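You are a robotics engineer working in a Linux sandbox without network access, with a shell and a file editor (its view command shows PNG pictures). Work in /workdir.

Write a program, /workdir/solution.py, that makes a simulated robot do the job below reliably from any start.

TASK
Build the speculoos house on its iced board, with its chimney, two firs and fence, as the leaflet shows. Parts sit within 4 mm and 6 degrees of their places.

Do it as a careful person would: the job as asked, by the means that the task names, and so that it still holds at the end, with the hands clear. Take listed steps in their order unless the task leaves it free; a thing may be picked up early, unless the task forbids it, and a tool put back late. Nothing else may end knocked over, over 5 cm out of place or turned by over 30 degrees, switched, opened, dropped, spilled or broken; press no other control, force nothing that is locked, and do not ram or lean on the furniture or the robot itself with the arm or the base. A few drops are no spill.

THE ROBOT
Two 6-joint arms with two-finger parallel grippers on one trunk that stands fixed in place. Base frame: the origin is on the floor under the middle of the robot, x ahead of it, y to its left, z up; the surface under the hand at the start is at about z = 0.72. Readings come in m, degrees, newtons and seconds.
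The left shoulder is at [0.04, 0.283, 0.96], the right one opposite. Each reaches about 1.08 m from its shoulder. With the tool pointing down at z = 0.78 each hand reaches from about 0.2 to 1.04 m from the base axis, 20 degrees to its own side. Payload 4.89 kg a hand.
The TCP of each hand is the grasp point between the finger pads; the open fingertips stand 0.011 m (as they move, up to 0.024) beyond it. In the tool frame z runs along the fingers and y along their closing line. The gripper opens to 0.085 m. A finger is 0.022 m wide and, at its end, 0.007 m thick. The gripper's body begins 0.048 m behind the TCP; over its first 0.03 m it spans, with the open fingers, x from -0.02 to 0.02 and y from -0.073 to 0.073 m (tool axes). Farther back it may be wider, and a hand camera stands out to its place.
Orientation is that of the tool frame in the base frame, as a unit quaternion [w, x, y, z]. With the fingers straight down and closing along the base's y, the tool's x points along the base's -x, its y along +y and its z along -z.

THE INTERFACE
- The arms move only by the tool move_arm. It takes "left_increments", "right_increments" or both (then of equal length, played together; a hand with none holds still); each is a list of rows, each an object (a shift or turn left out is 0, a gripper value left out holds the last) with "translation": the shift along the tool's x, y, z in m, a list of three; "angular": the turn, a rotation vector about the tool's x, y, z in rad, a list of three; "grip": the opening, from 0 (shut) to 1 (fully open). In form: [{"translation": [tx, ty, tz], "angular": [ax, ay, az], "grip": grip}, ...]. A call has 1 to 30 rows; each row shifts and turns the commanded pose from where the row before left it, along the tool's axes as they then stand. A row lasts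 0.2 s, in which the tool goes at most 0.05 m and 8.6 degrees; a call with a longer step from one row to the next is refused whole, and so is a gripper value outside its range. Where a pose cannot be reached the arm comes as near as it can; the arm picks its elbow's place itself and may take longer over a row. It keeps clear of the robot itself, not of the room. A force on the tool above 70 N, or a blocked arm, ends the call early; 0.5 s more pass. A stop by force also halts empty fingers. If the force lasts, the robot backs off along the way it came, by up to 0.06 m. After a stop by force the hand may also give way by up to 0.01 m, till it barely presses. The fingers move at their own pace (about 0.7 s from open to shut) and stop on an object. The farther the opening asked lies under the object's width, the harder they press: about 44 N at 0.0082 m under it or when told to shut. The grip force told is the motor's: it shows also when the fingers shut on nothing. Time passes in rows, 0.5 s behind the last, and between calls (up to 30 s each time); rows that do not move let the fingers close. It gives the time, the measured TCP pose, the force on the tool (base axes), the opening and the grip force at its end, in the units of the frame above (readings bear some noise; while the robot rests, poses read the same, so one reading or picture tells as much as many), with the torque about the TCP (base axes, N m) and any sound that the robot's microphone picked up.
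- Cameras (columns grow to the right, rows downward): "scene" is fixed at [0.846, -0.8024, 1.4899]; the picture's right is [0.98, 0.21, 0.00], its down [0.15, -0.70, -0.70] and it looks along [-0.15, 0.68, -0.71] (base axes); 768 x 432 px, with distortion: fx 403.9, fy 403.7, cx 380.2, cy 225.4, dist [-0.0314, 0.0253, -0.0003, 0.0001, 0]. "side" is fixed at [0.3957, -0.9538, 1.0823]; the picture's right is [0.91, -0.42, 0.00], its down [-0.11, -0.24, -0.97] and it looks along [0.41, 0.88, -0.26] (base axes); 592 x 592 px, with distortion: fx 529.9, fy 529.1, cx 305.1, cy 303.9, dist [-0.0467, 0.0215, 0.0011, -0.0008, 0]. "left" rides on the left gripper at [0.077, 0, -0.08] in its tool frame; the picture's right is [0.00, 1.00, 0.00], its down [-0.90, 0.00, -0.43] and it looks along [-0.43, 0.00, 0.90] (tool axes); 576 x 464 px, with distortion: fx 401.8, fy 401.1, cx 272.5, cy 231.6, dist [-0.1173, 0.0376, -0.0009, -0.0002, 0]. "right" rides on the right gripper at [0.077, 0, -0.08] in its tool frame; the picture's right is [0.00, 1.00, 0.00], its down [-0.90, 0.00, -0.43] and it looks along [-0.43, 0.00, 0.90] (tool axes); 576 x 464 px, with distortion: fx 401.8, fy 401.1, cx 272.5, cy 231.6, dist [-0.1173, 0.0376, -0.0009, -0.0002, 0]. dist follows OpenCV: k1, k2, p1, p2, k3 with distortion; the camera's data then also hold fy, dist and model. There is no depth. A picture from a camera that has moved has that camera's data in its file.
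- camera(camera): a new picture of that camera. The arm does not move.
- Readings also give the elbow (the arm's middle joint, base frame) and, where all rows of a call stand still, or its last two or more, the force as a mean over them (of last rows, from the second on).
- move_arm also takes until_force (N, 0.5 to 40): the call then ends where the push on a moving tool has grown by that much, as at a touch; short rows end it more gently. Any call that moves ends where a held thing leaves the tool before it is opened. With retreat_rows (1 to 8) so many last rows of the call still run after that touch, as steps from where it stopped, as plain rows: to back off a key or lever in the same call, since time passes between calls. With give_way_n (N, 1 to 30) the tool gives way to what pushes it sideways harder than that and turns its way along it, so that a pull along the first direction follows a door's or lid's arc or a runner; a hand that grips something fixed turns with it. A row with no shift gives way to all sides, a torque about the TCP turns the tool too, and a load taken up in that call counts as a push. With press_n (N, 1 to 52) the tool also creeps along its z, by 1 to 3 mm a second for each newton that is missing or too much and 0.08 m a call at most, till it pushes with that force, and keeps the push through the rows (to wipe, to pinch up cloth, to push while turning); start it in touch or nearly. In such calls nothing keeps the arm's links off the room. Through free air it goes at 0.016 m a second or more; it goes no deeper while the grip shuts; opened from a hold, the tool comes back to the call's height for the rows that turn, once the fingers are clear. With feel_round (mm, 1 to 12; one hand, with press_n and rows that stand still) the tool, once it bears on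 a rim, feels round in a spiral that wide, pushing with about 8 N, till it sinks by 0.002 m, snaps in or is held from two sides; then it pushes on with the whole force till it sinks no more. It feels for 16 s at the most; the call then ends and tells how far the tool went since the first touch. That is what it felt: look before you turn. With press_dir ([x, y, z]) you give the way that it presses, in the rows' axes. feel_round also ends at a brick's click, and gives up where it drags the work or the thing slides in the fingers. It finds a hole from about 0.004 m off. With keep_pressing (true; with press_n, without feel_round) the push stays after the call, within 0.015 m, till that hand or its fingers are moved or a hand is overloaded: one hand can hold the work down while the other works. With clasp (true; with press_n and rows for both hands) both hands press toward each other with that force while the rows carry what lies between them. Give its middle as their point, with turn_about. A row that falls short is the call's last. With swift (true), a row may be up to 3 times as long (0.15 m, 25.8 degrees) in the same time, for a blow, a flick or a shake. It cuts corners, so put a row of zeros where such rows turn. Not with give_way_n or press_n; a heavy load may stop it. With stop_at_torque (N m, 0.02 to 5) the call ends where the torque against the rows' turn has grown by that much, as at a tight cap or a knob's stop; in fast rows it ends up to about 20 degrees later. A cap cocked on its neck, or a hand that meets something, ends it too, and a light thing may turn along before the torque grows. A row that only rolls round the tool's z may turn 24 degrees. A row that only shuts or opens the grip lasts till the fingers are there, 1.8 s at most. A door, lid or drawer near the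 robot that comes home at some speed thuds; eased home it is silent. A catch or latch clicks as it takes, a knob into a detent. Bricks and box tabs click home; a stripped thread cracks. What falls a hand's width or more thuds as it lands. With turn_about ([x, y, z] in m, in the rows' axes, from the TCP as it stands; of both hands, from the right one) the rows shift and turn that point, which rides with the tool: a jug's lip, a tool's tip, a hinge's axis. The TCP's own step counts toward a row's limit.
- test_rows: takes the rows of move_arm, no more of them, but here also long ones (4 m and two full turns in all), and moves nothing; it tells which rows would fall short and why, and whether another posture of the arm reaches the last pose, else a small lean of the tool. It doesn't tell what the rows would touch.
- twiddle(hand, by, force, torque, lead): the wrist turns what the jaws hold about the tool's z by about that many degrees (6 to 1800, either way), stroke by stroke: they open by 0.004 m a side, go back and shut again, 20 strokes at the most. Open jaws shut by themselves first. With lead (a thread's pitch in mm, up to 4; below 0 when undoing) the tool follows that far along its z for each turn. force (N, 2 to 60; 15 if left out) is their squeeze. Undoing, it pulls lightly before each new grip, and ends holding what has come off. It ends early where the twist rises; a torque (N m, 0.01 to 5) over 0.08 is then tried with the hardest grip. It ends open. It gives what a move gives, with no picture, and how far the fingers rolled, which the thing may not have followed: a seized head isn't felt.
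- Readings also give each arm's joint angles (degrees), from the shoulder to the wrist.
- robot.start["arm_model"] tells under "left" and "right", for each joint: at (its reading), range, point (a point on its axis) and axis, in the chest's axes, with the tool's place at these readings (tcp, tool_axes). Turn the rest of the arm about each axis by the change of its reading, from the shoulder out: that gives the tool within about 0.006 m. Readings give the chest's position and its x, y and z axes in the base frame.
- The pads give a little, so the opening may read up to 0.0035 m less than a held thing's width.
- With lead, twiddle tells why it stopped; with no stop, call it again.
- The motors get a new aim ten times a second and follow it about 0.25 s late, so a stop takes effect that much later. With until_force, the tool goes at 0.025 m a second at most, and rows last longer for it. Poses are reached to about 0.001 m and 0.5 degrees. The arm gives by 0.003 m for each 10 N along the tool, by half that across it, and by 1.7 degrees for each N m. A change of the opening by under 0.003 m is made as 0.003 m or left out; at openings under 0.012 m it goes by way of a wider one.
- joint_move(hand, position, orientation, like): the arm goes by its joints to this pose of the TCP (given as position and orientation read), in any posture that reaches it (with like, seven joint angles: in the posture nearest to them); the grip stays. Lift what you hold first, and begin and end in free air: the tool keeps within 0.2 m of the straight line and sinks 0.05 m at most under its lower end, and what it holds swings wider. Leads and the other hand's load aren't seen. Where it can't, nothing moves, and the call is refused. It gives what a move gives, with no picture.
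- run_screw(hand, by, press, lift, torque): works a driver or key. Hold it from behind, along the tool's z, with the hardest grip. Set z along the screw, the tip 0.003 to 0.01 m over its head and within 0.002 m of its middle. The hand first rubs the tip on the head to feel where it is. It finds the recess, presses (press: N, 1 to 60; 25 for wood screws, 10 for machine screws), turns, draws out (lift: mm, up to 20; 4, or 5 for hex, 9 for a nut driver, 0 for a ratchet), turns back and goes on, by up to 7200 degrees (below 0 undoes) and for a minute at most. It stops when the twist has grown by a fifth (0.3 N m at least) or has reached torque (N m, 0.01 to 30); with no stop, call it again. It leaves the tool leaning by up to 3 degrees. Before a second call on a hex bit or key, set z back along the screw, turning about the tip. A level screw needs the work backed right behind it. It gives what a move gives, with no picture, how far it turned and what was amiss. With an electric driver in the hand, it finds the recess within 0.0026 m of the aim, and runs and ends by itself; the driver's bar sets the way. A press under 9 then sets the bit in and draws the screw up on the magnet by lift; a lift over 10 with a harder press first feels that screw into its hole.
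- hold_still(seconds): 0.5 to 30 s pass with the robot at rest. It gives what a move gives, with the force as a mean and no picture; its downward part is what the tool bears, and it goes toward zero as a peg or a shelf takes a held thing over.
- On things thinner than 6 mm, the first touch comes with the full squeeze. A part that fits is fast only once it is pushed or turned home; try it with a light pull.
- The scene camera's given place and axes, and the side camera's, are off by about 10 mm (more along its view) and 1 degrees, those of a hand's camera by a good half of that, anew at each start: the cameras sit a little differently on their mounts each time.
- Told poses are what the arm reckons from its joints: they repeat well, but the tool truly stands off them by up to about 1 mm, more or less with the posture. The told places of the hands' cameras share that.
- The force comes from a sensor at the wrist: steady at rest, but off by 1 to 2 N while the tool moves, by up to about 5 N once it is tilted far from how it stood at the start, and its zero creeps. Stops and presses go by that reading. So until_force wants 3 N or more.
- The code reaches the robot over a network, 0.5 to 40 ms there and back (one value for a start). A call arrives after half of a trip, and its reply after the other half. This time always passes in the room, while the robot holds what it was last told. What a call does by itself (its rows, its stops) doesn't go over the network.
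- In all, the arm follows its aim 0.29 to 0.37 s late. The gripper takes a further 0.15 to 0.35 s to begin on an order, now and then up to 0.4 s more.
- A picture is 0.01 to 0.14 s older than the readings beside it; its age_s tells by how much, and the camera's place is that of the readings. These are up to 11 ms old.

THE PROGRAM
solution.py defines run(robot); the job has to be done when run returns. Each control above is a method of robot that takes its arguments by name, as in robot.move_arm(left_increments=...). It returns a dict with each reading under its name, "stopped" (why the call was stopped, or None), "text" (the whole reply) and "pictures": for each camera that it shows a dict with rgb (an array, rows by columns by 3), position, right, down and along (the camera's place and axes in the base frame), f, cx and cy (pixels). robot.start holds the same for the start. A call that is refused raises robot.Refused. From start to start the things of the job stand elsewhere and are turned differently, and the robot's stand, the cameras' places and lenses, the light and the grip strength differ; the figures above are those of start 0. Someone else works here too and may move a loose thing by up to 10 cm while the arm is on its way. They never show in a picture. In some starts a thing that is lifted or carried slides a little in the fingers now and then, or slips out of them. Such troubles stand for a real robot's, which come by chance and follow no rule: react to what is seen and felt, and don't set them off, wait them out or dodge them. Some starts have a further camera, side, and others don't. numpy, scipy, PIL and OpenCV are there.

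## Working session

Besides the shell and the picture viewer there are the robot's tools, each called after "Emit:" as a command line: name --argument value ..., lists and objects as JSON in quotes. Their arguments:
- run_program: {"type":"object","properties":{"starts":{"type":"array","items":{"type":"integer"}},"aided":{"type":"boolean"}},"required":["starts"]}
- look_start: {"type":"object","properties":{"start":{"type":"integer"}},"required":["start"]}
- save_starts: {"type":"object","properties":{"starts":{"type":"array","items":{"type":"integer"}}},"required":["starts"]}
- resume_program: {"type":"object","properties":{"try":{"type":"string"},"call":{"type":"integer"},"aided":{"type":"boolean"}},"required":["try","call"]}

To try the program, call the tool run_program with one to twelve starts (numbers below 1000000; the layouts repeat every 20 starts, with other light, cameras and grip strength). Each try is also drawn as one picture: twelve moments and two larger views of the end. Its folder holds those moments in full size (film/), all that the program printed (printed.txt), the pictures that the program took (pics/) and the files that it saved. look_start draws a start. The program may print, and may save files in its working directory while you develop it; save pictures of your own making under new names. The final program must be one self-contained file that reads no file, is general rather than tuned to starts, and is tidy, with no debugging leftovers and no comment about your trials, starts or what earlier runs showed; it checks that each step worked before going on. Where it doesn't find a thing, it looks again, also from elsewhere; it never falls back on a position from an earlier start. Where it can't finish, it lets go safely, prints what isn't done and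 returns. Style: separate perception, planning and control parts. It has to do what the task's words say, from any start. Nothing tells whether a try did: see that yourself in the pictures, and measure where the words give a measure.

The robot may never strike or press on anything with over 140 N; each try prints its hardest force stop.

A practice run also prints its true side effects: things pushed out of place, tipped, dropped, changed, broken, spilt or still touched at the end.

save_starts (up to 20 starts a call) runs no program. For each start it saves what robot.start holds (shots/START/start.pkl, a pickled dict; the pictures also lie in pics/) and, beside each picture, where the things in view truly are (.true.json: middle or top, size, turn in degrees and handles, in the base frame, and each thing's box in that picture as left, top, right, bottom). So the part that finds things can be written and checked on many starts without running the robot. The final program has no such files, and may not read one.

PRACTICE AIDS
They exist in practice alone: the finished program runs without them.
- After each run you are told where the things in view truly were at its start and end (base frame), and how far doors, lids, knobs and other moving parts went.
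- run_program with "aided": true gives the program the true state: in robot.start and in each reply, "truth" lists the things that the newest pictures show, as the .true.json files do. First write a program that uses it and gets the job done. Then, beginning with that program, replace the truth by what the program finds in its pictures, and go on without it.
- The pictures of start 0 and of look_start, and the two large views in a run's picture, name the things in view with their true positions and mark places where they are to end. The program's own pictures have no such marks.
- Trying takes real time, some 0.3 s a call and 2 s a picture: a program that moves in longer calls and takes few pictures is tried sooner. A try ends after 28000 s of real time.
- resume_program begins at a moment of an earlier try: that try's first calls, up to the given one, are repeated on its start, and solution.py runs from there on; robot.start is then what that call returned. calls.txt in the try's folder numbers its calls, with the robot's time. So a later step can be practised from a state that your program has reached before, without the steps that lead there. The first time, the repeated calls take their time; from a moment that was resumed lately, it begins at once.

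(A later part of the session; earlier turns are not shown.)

View /tmp/s198.png

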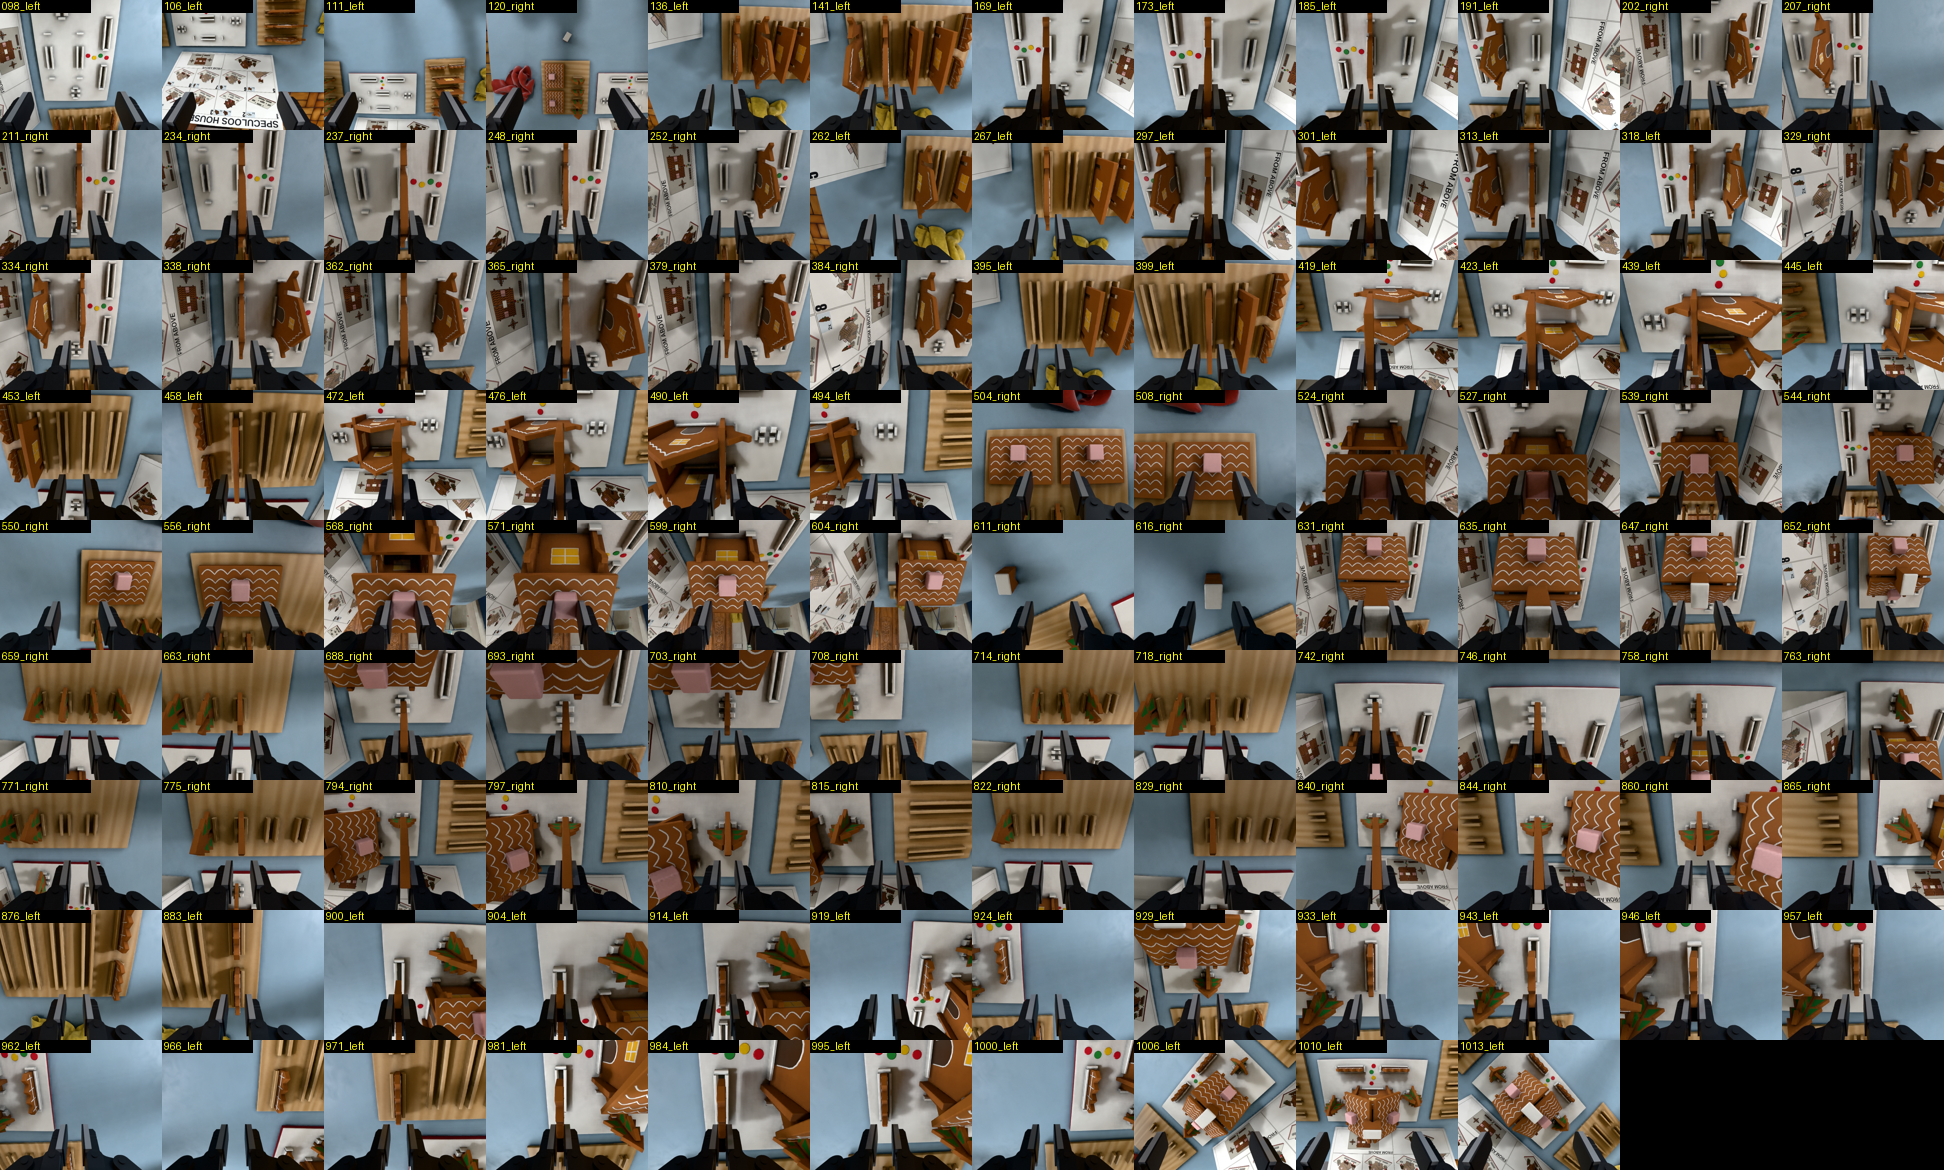

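View /tmp/s200.png

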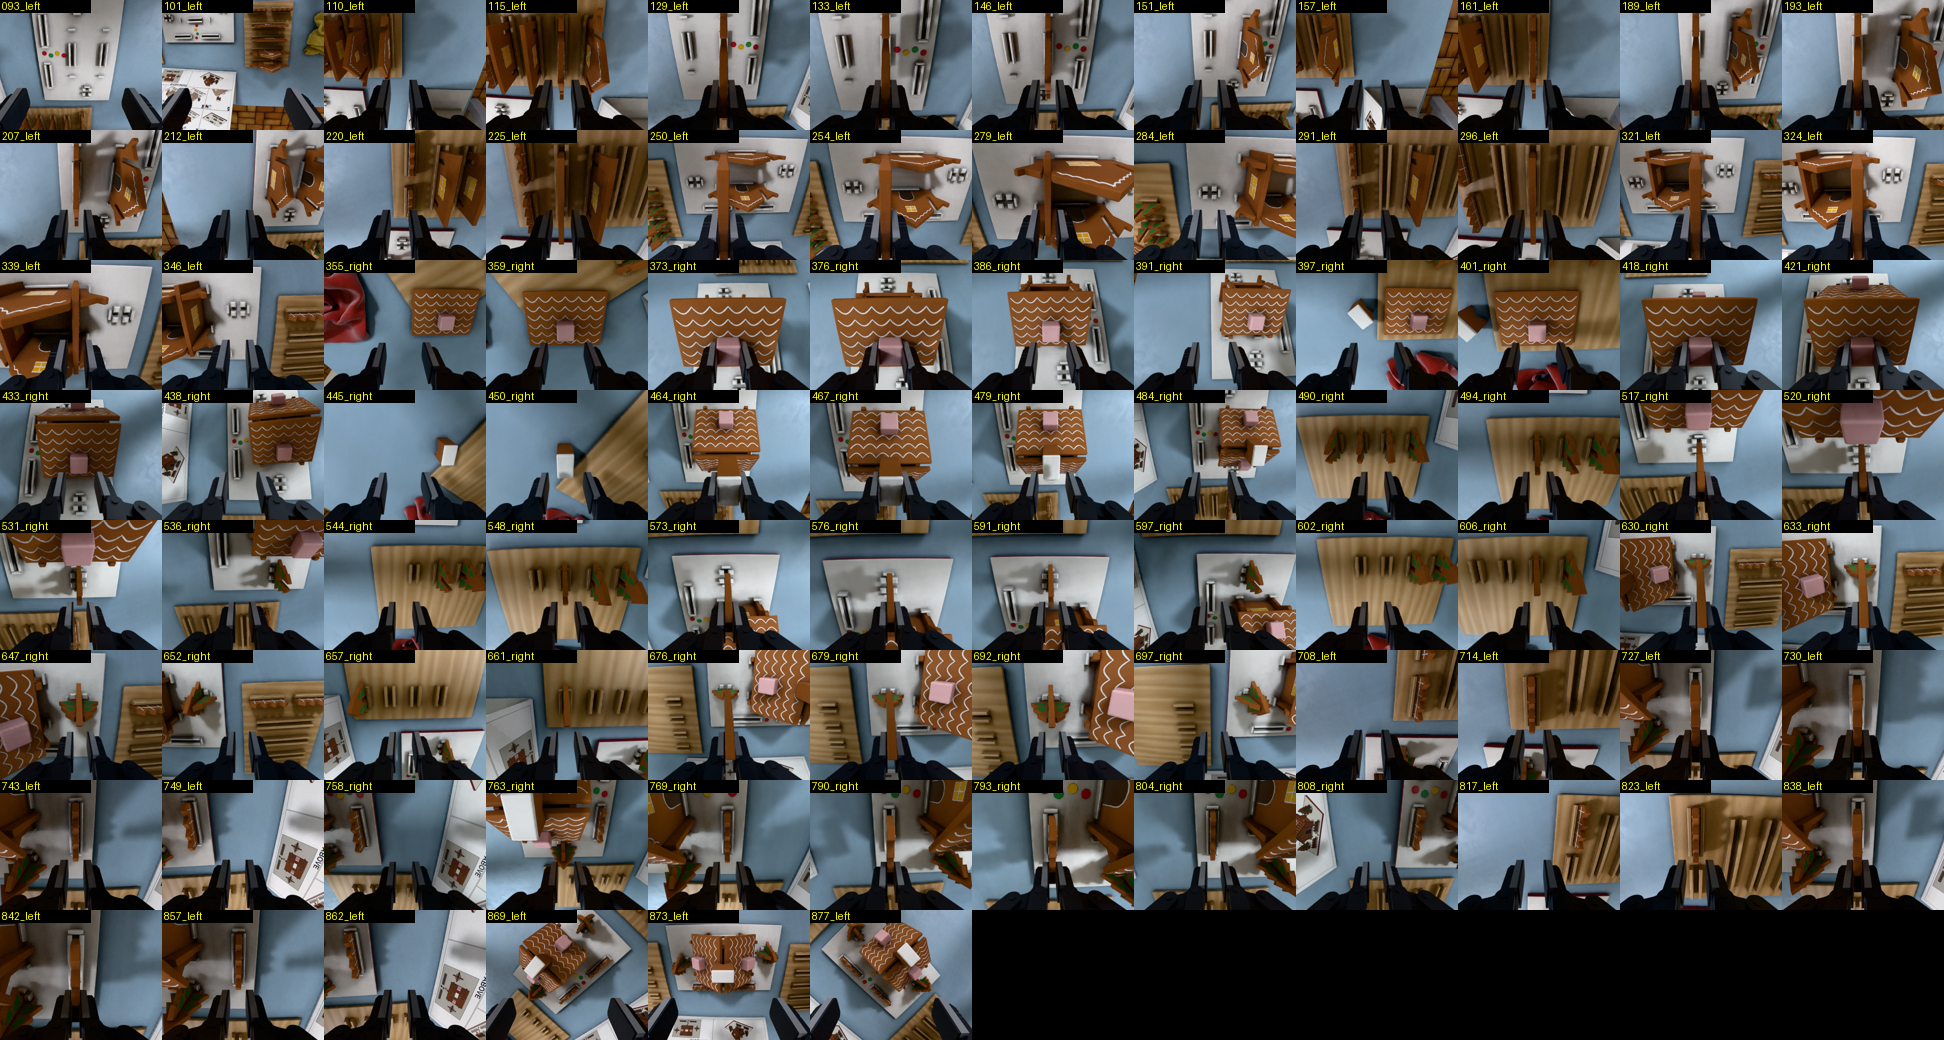

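View /tmp/s191.png

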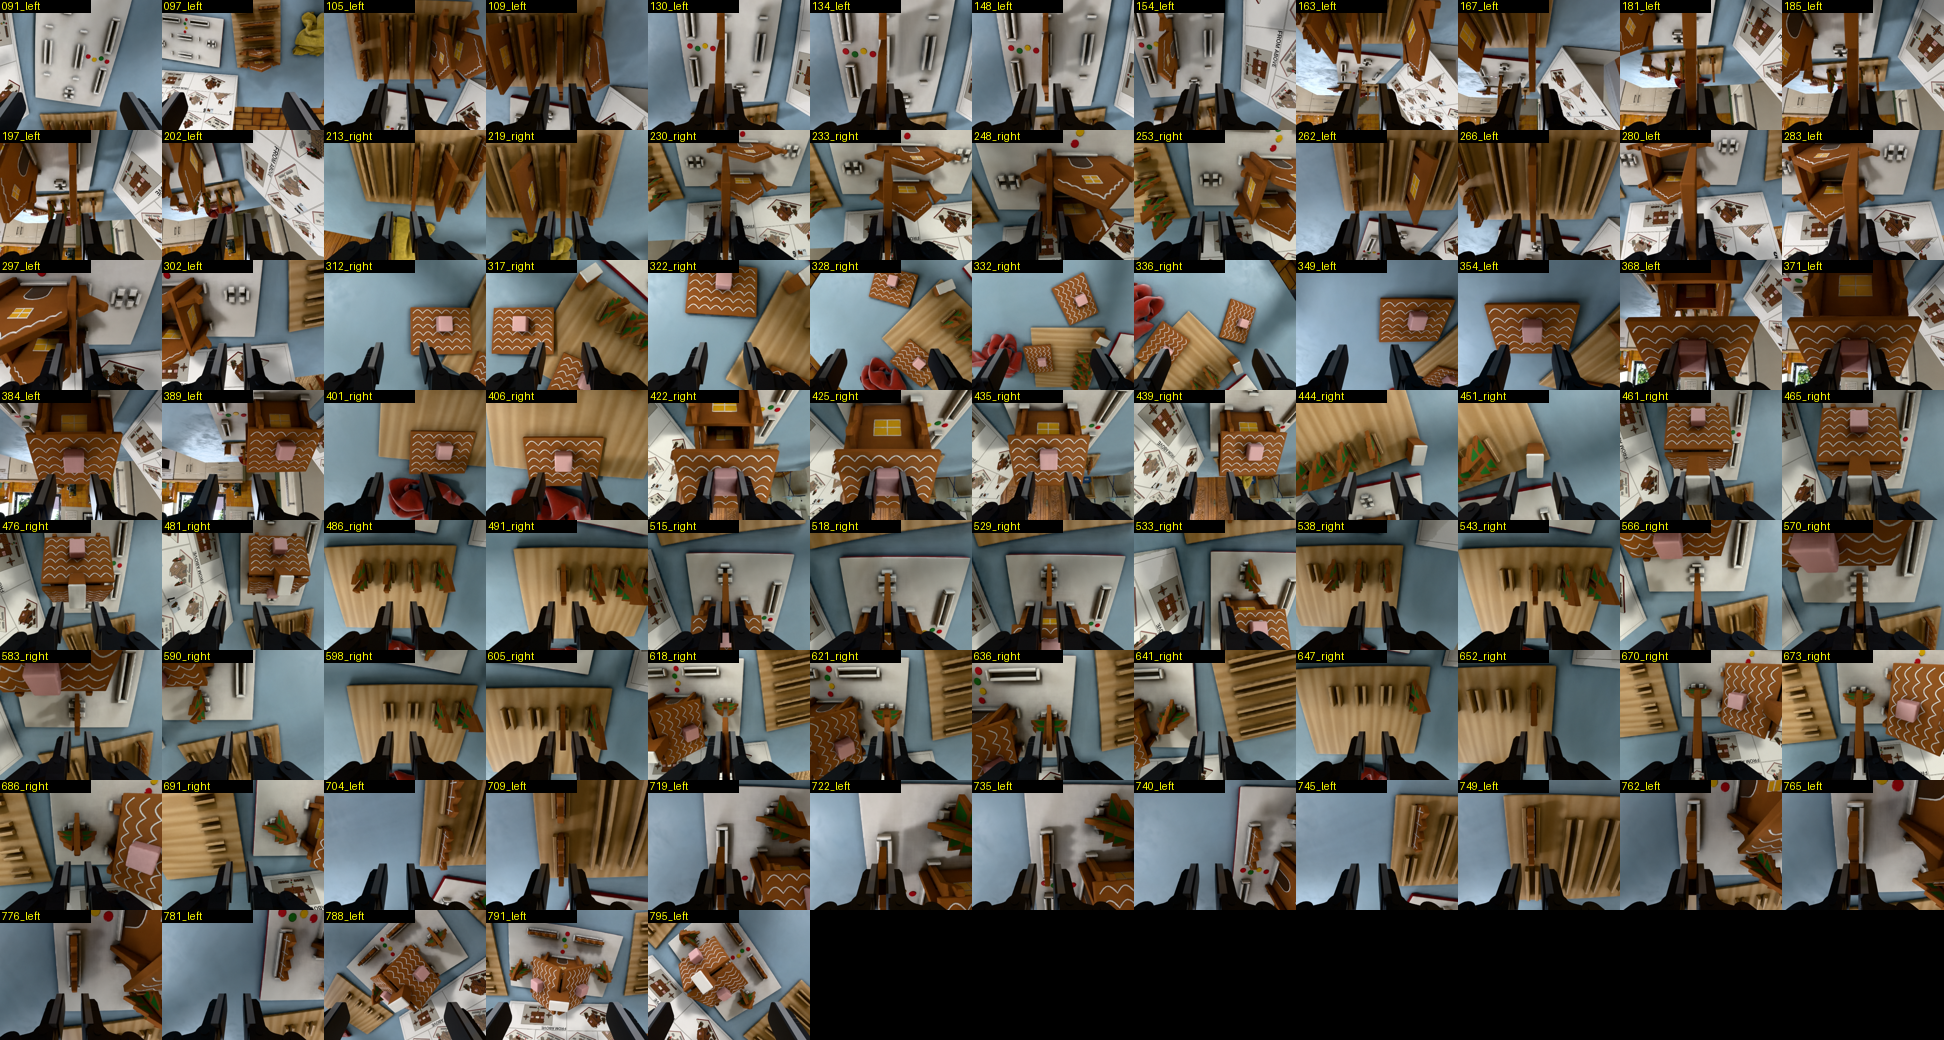

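View /tmp/s197.png

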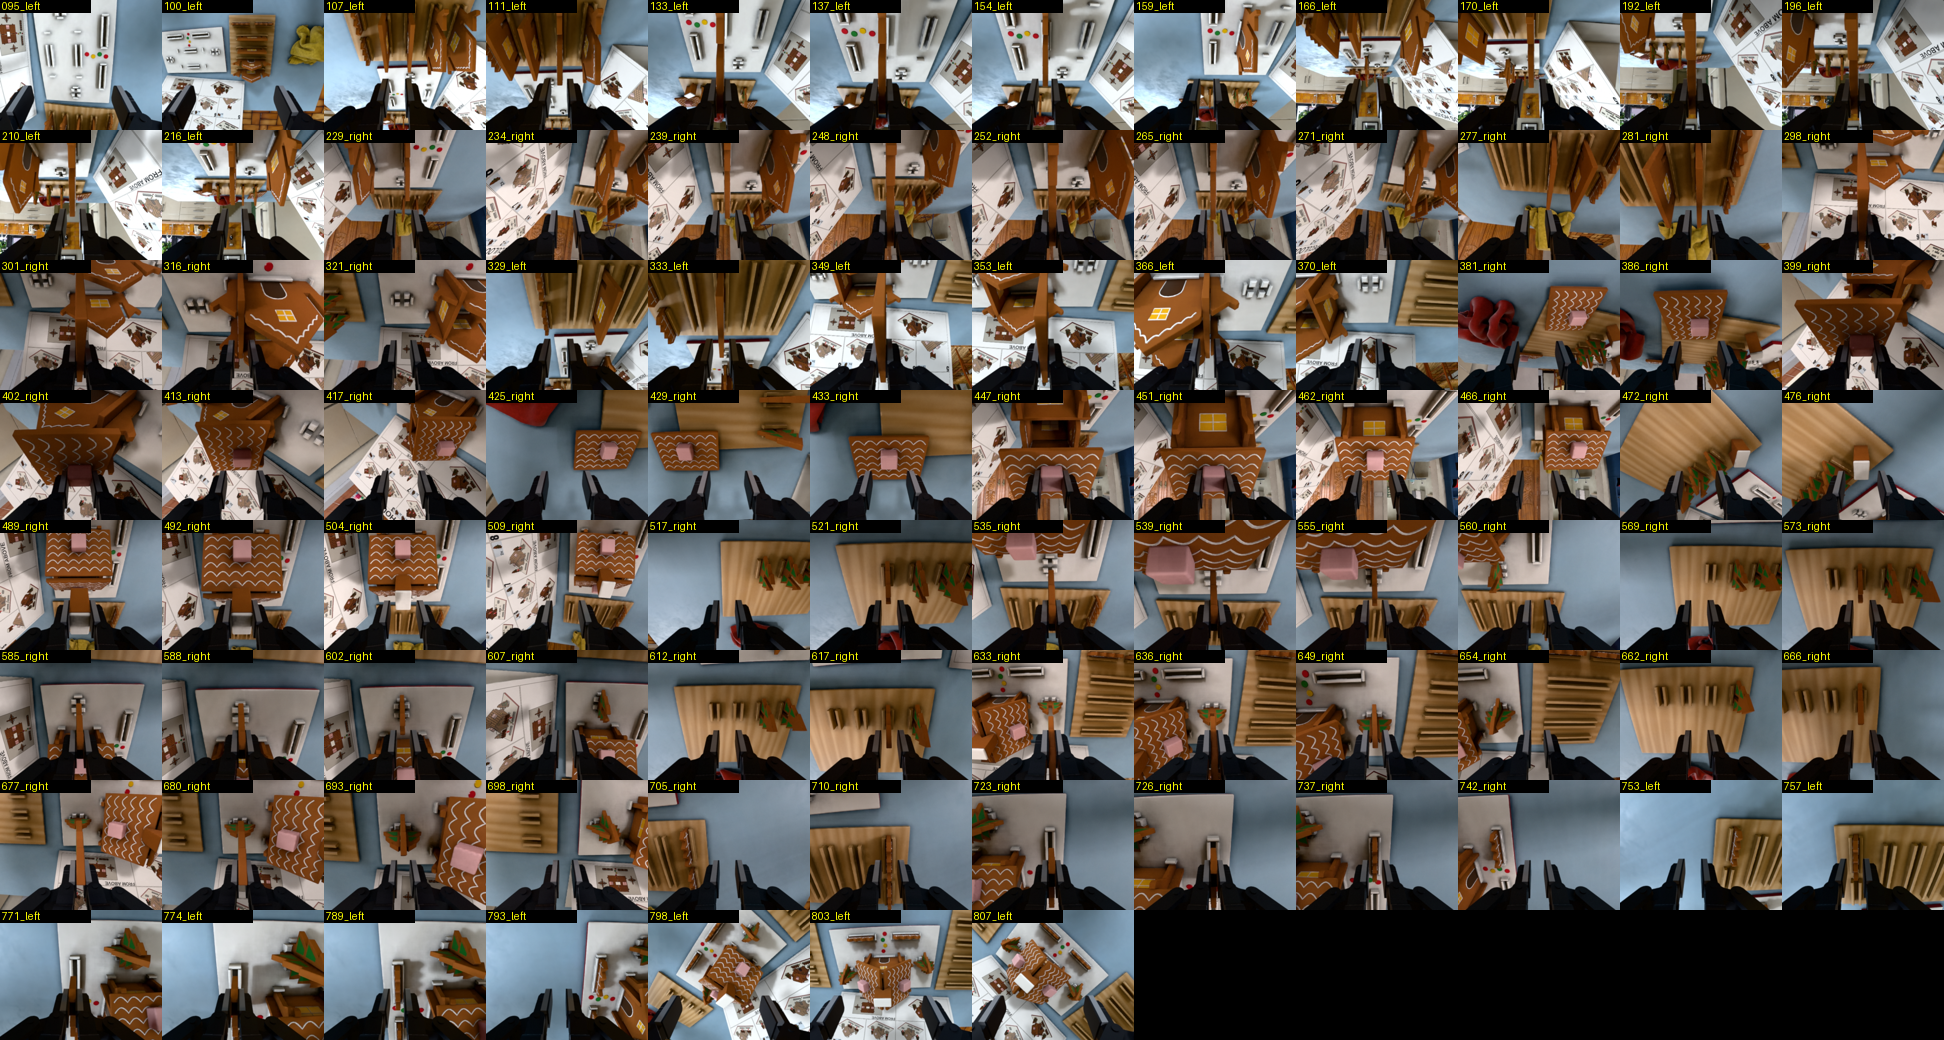

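View /tmp/s205.png

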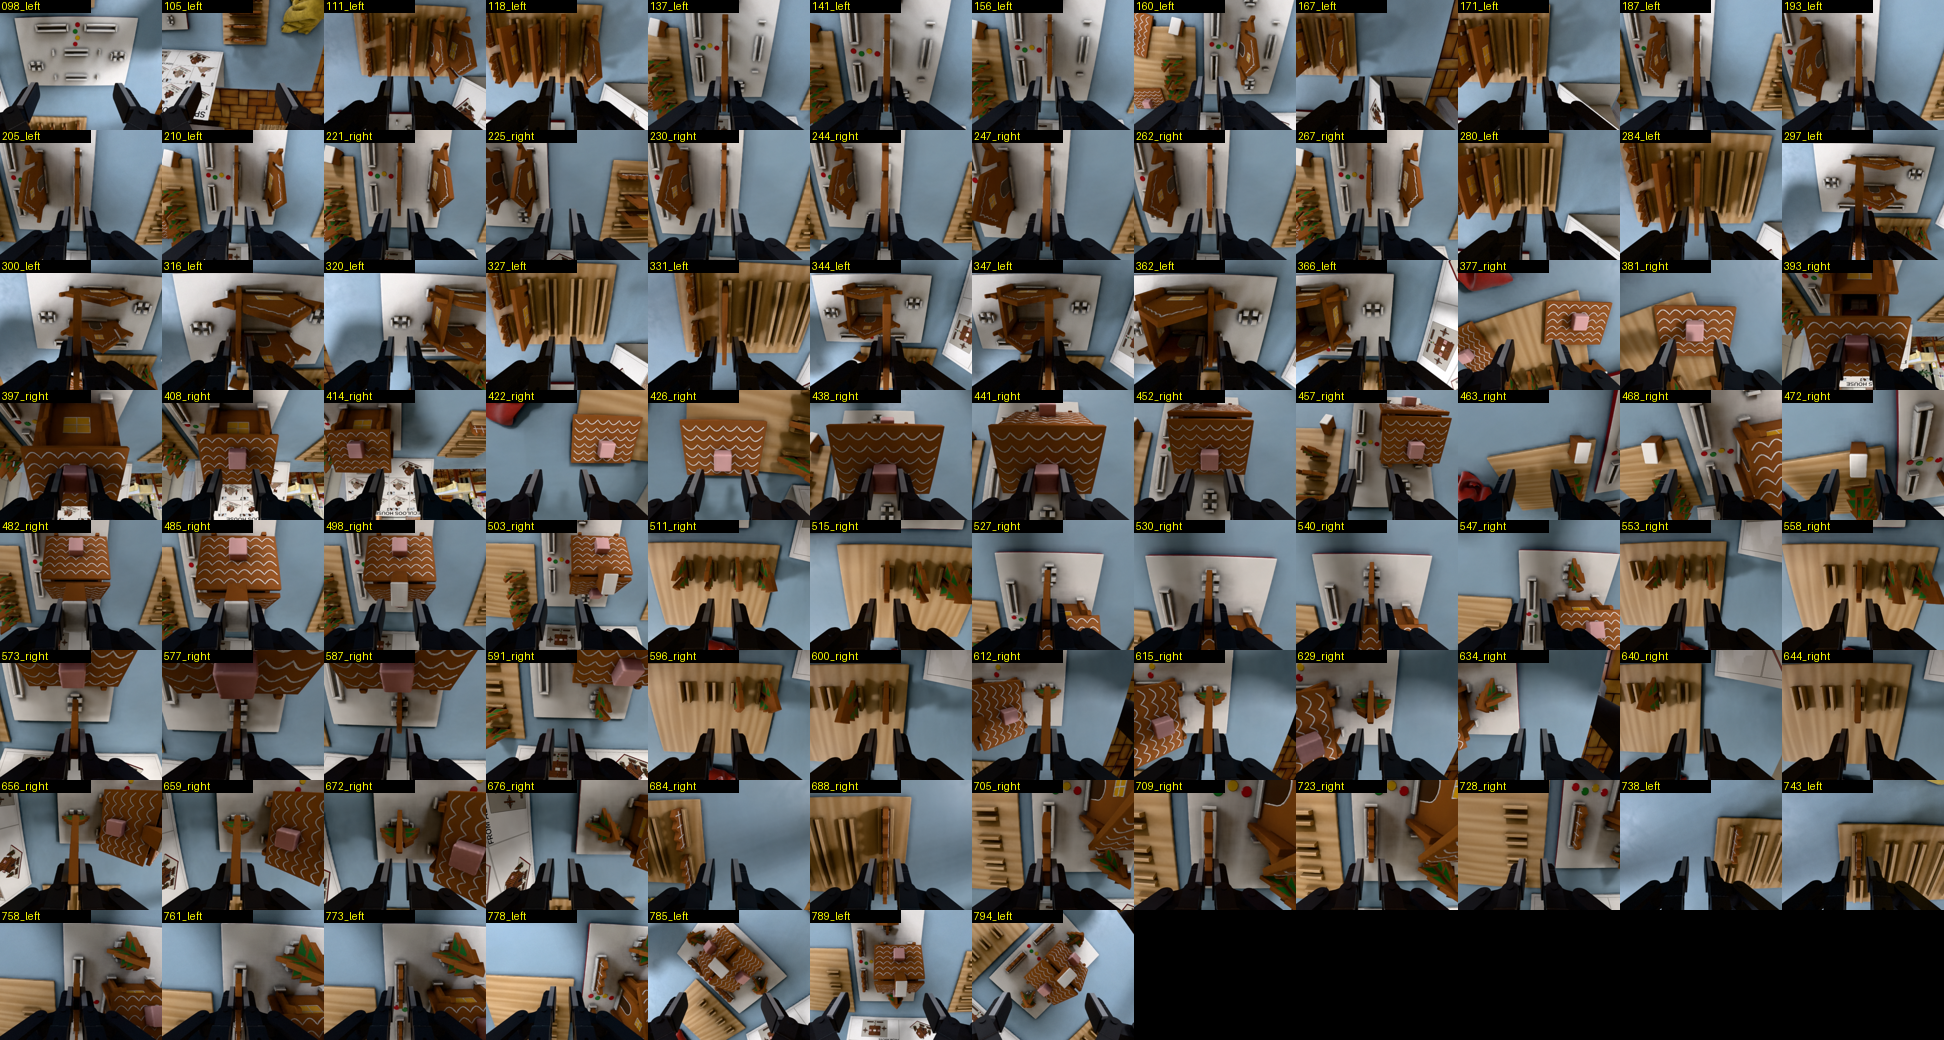

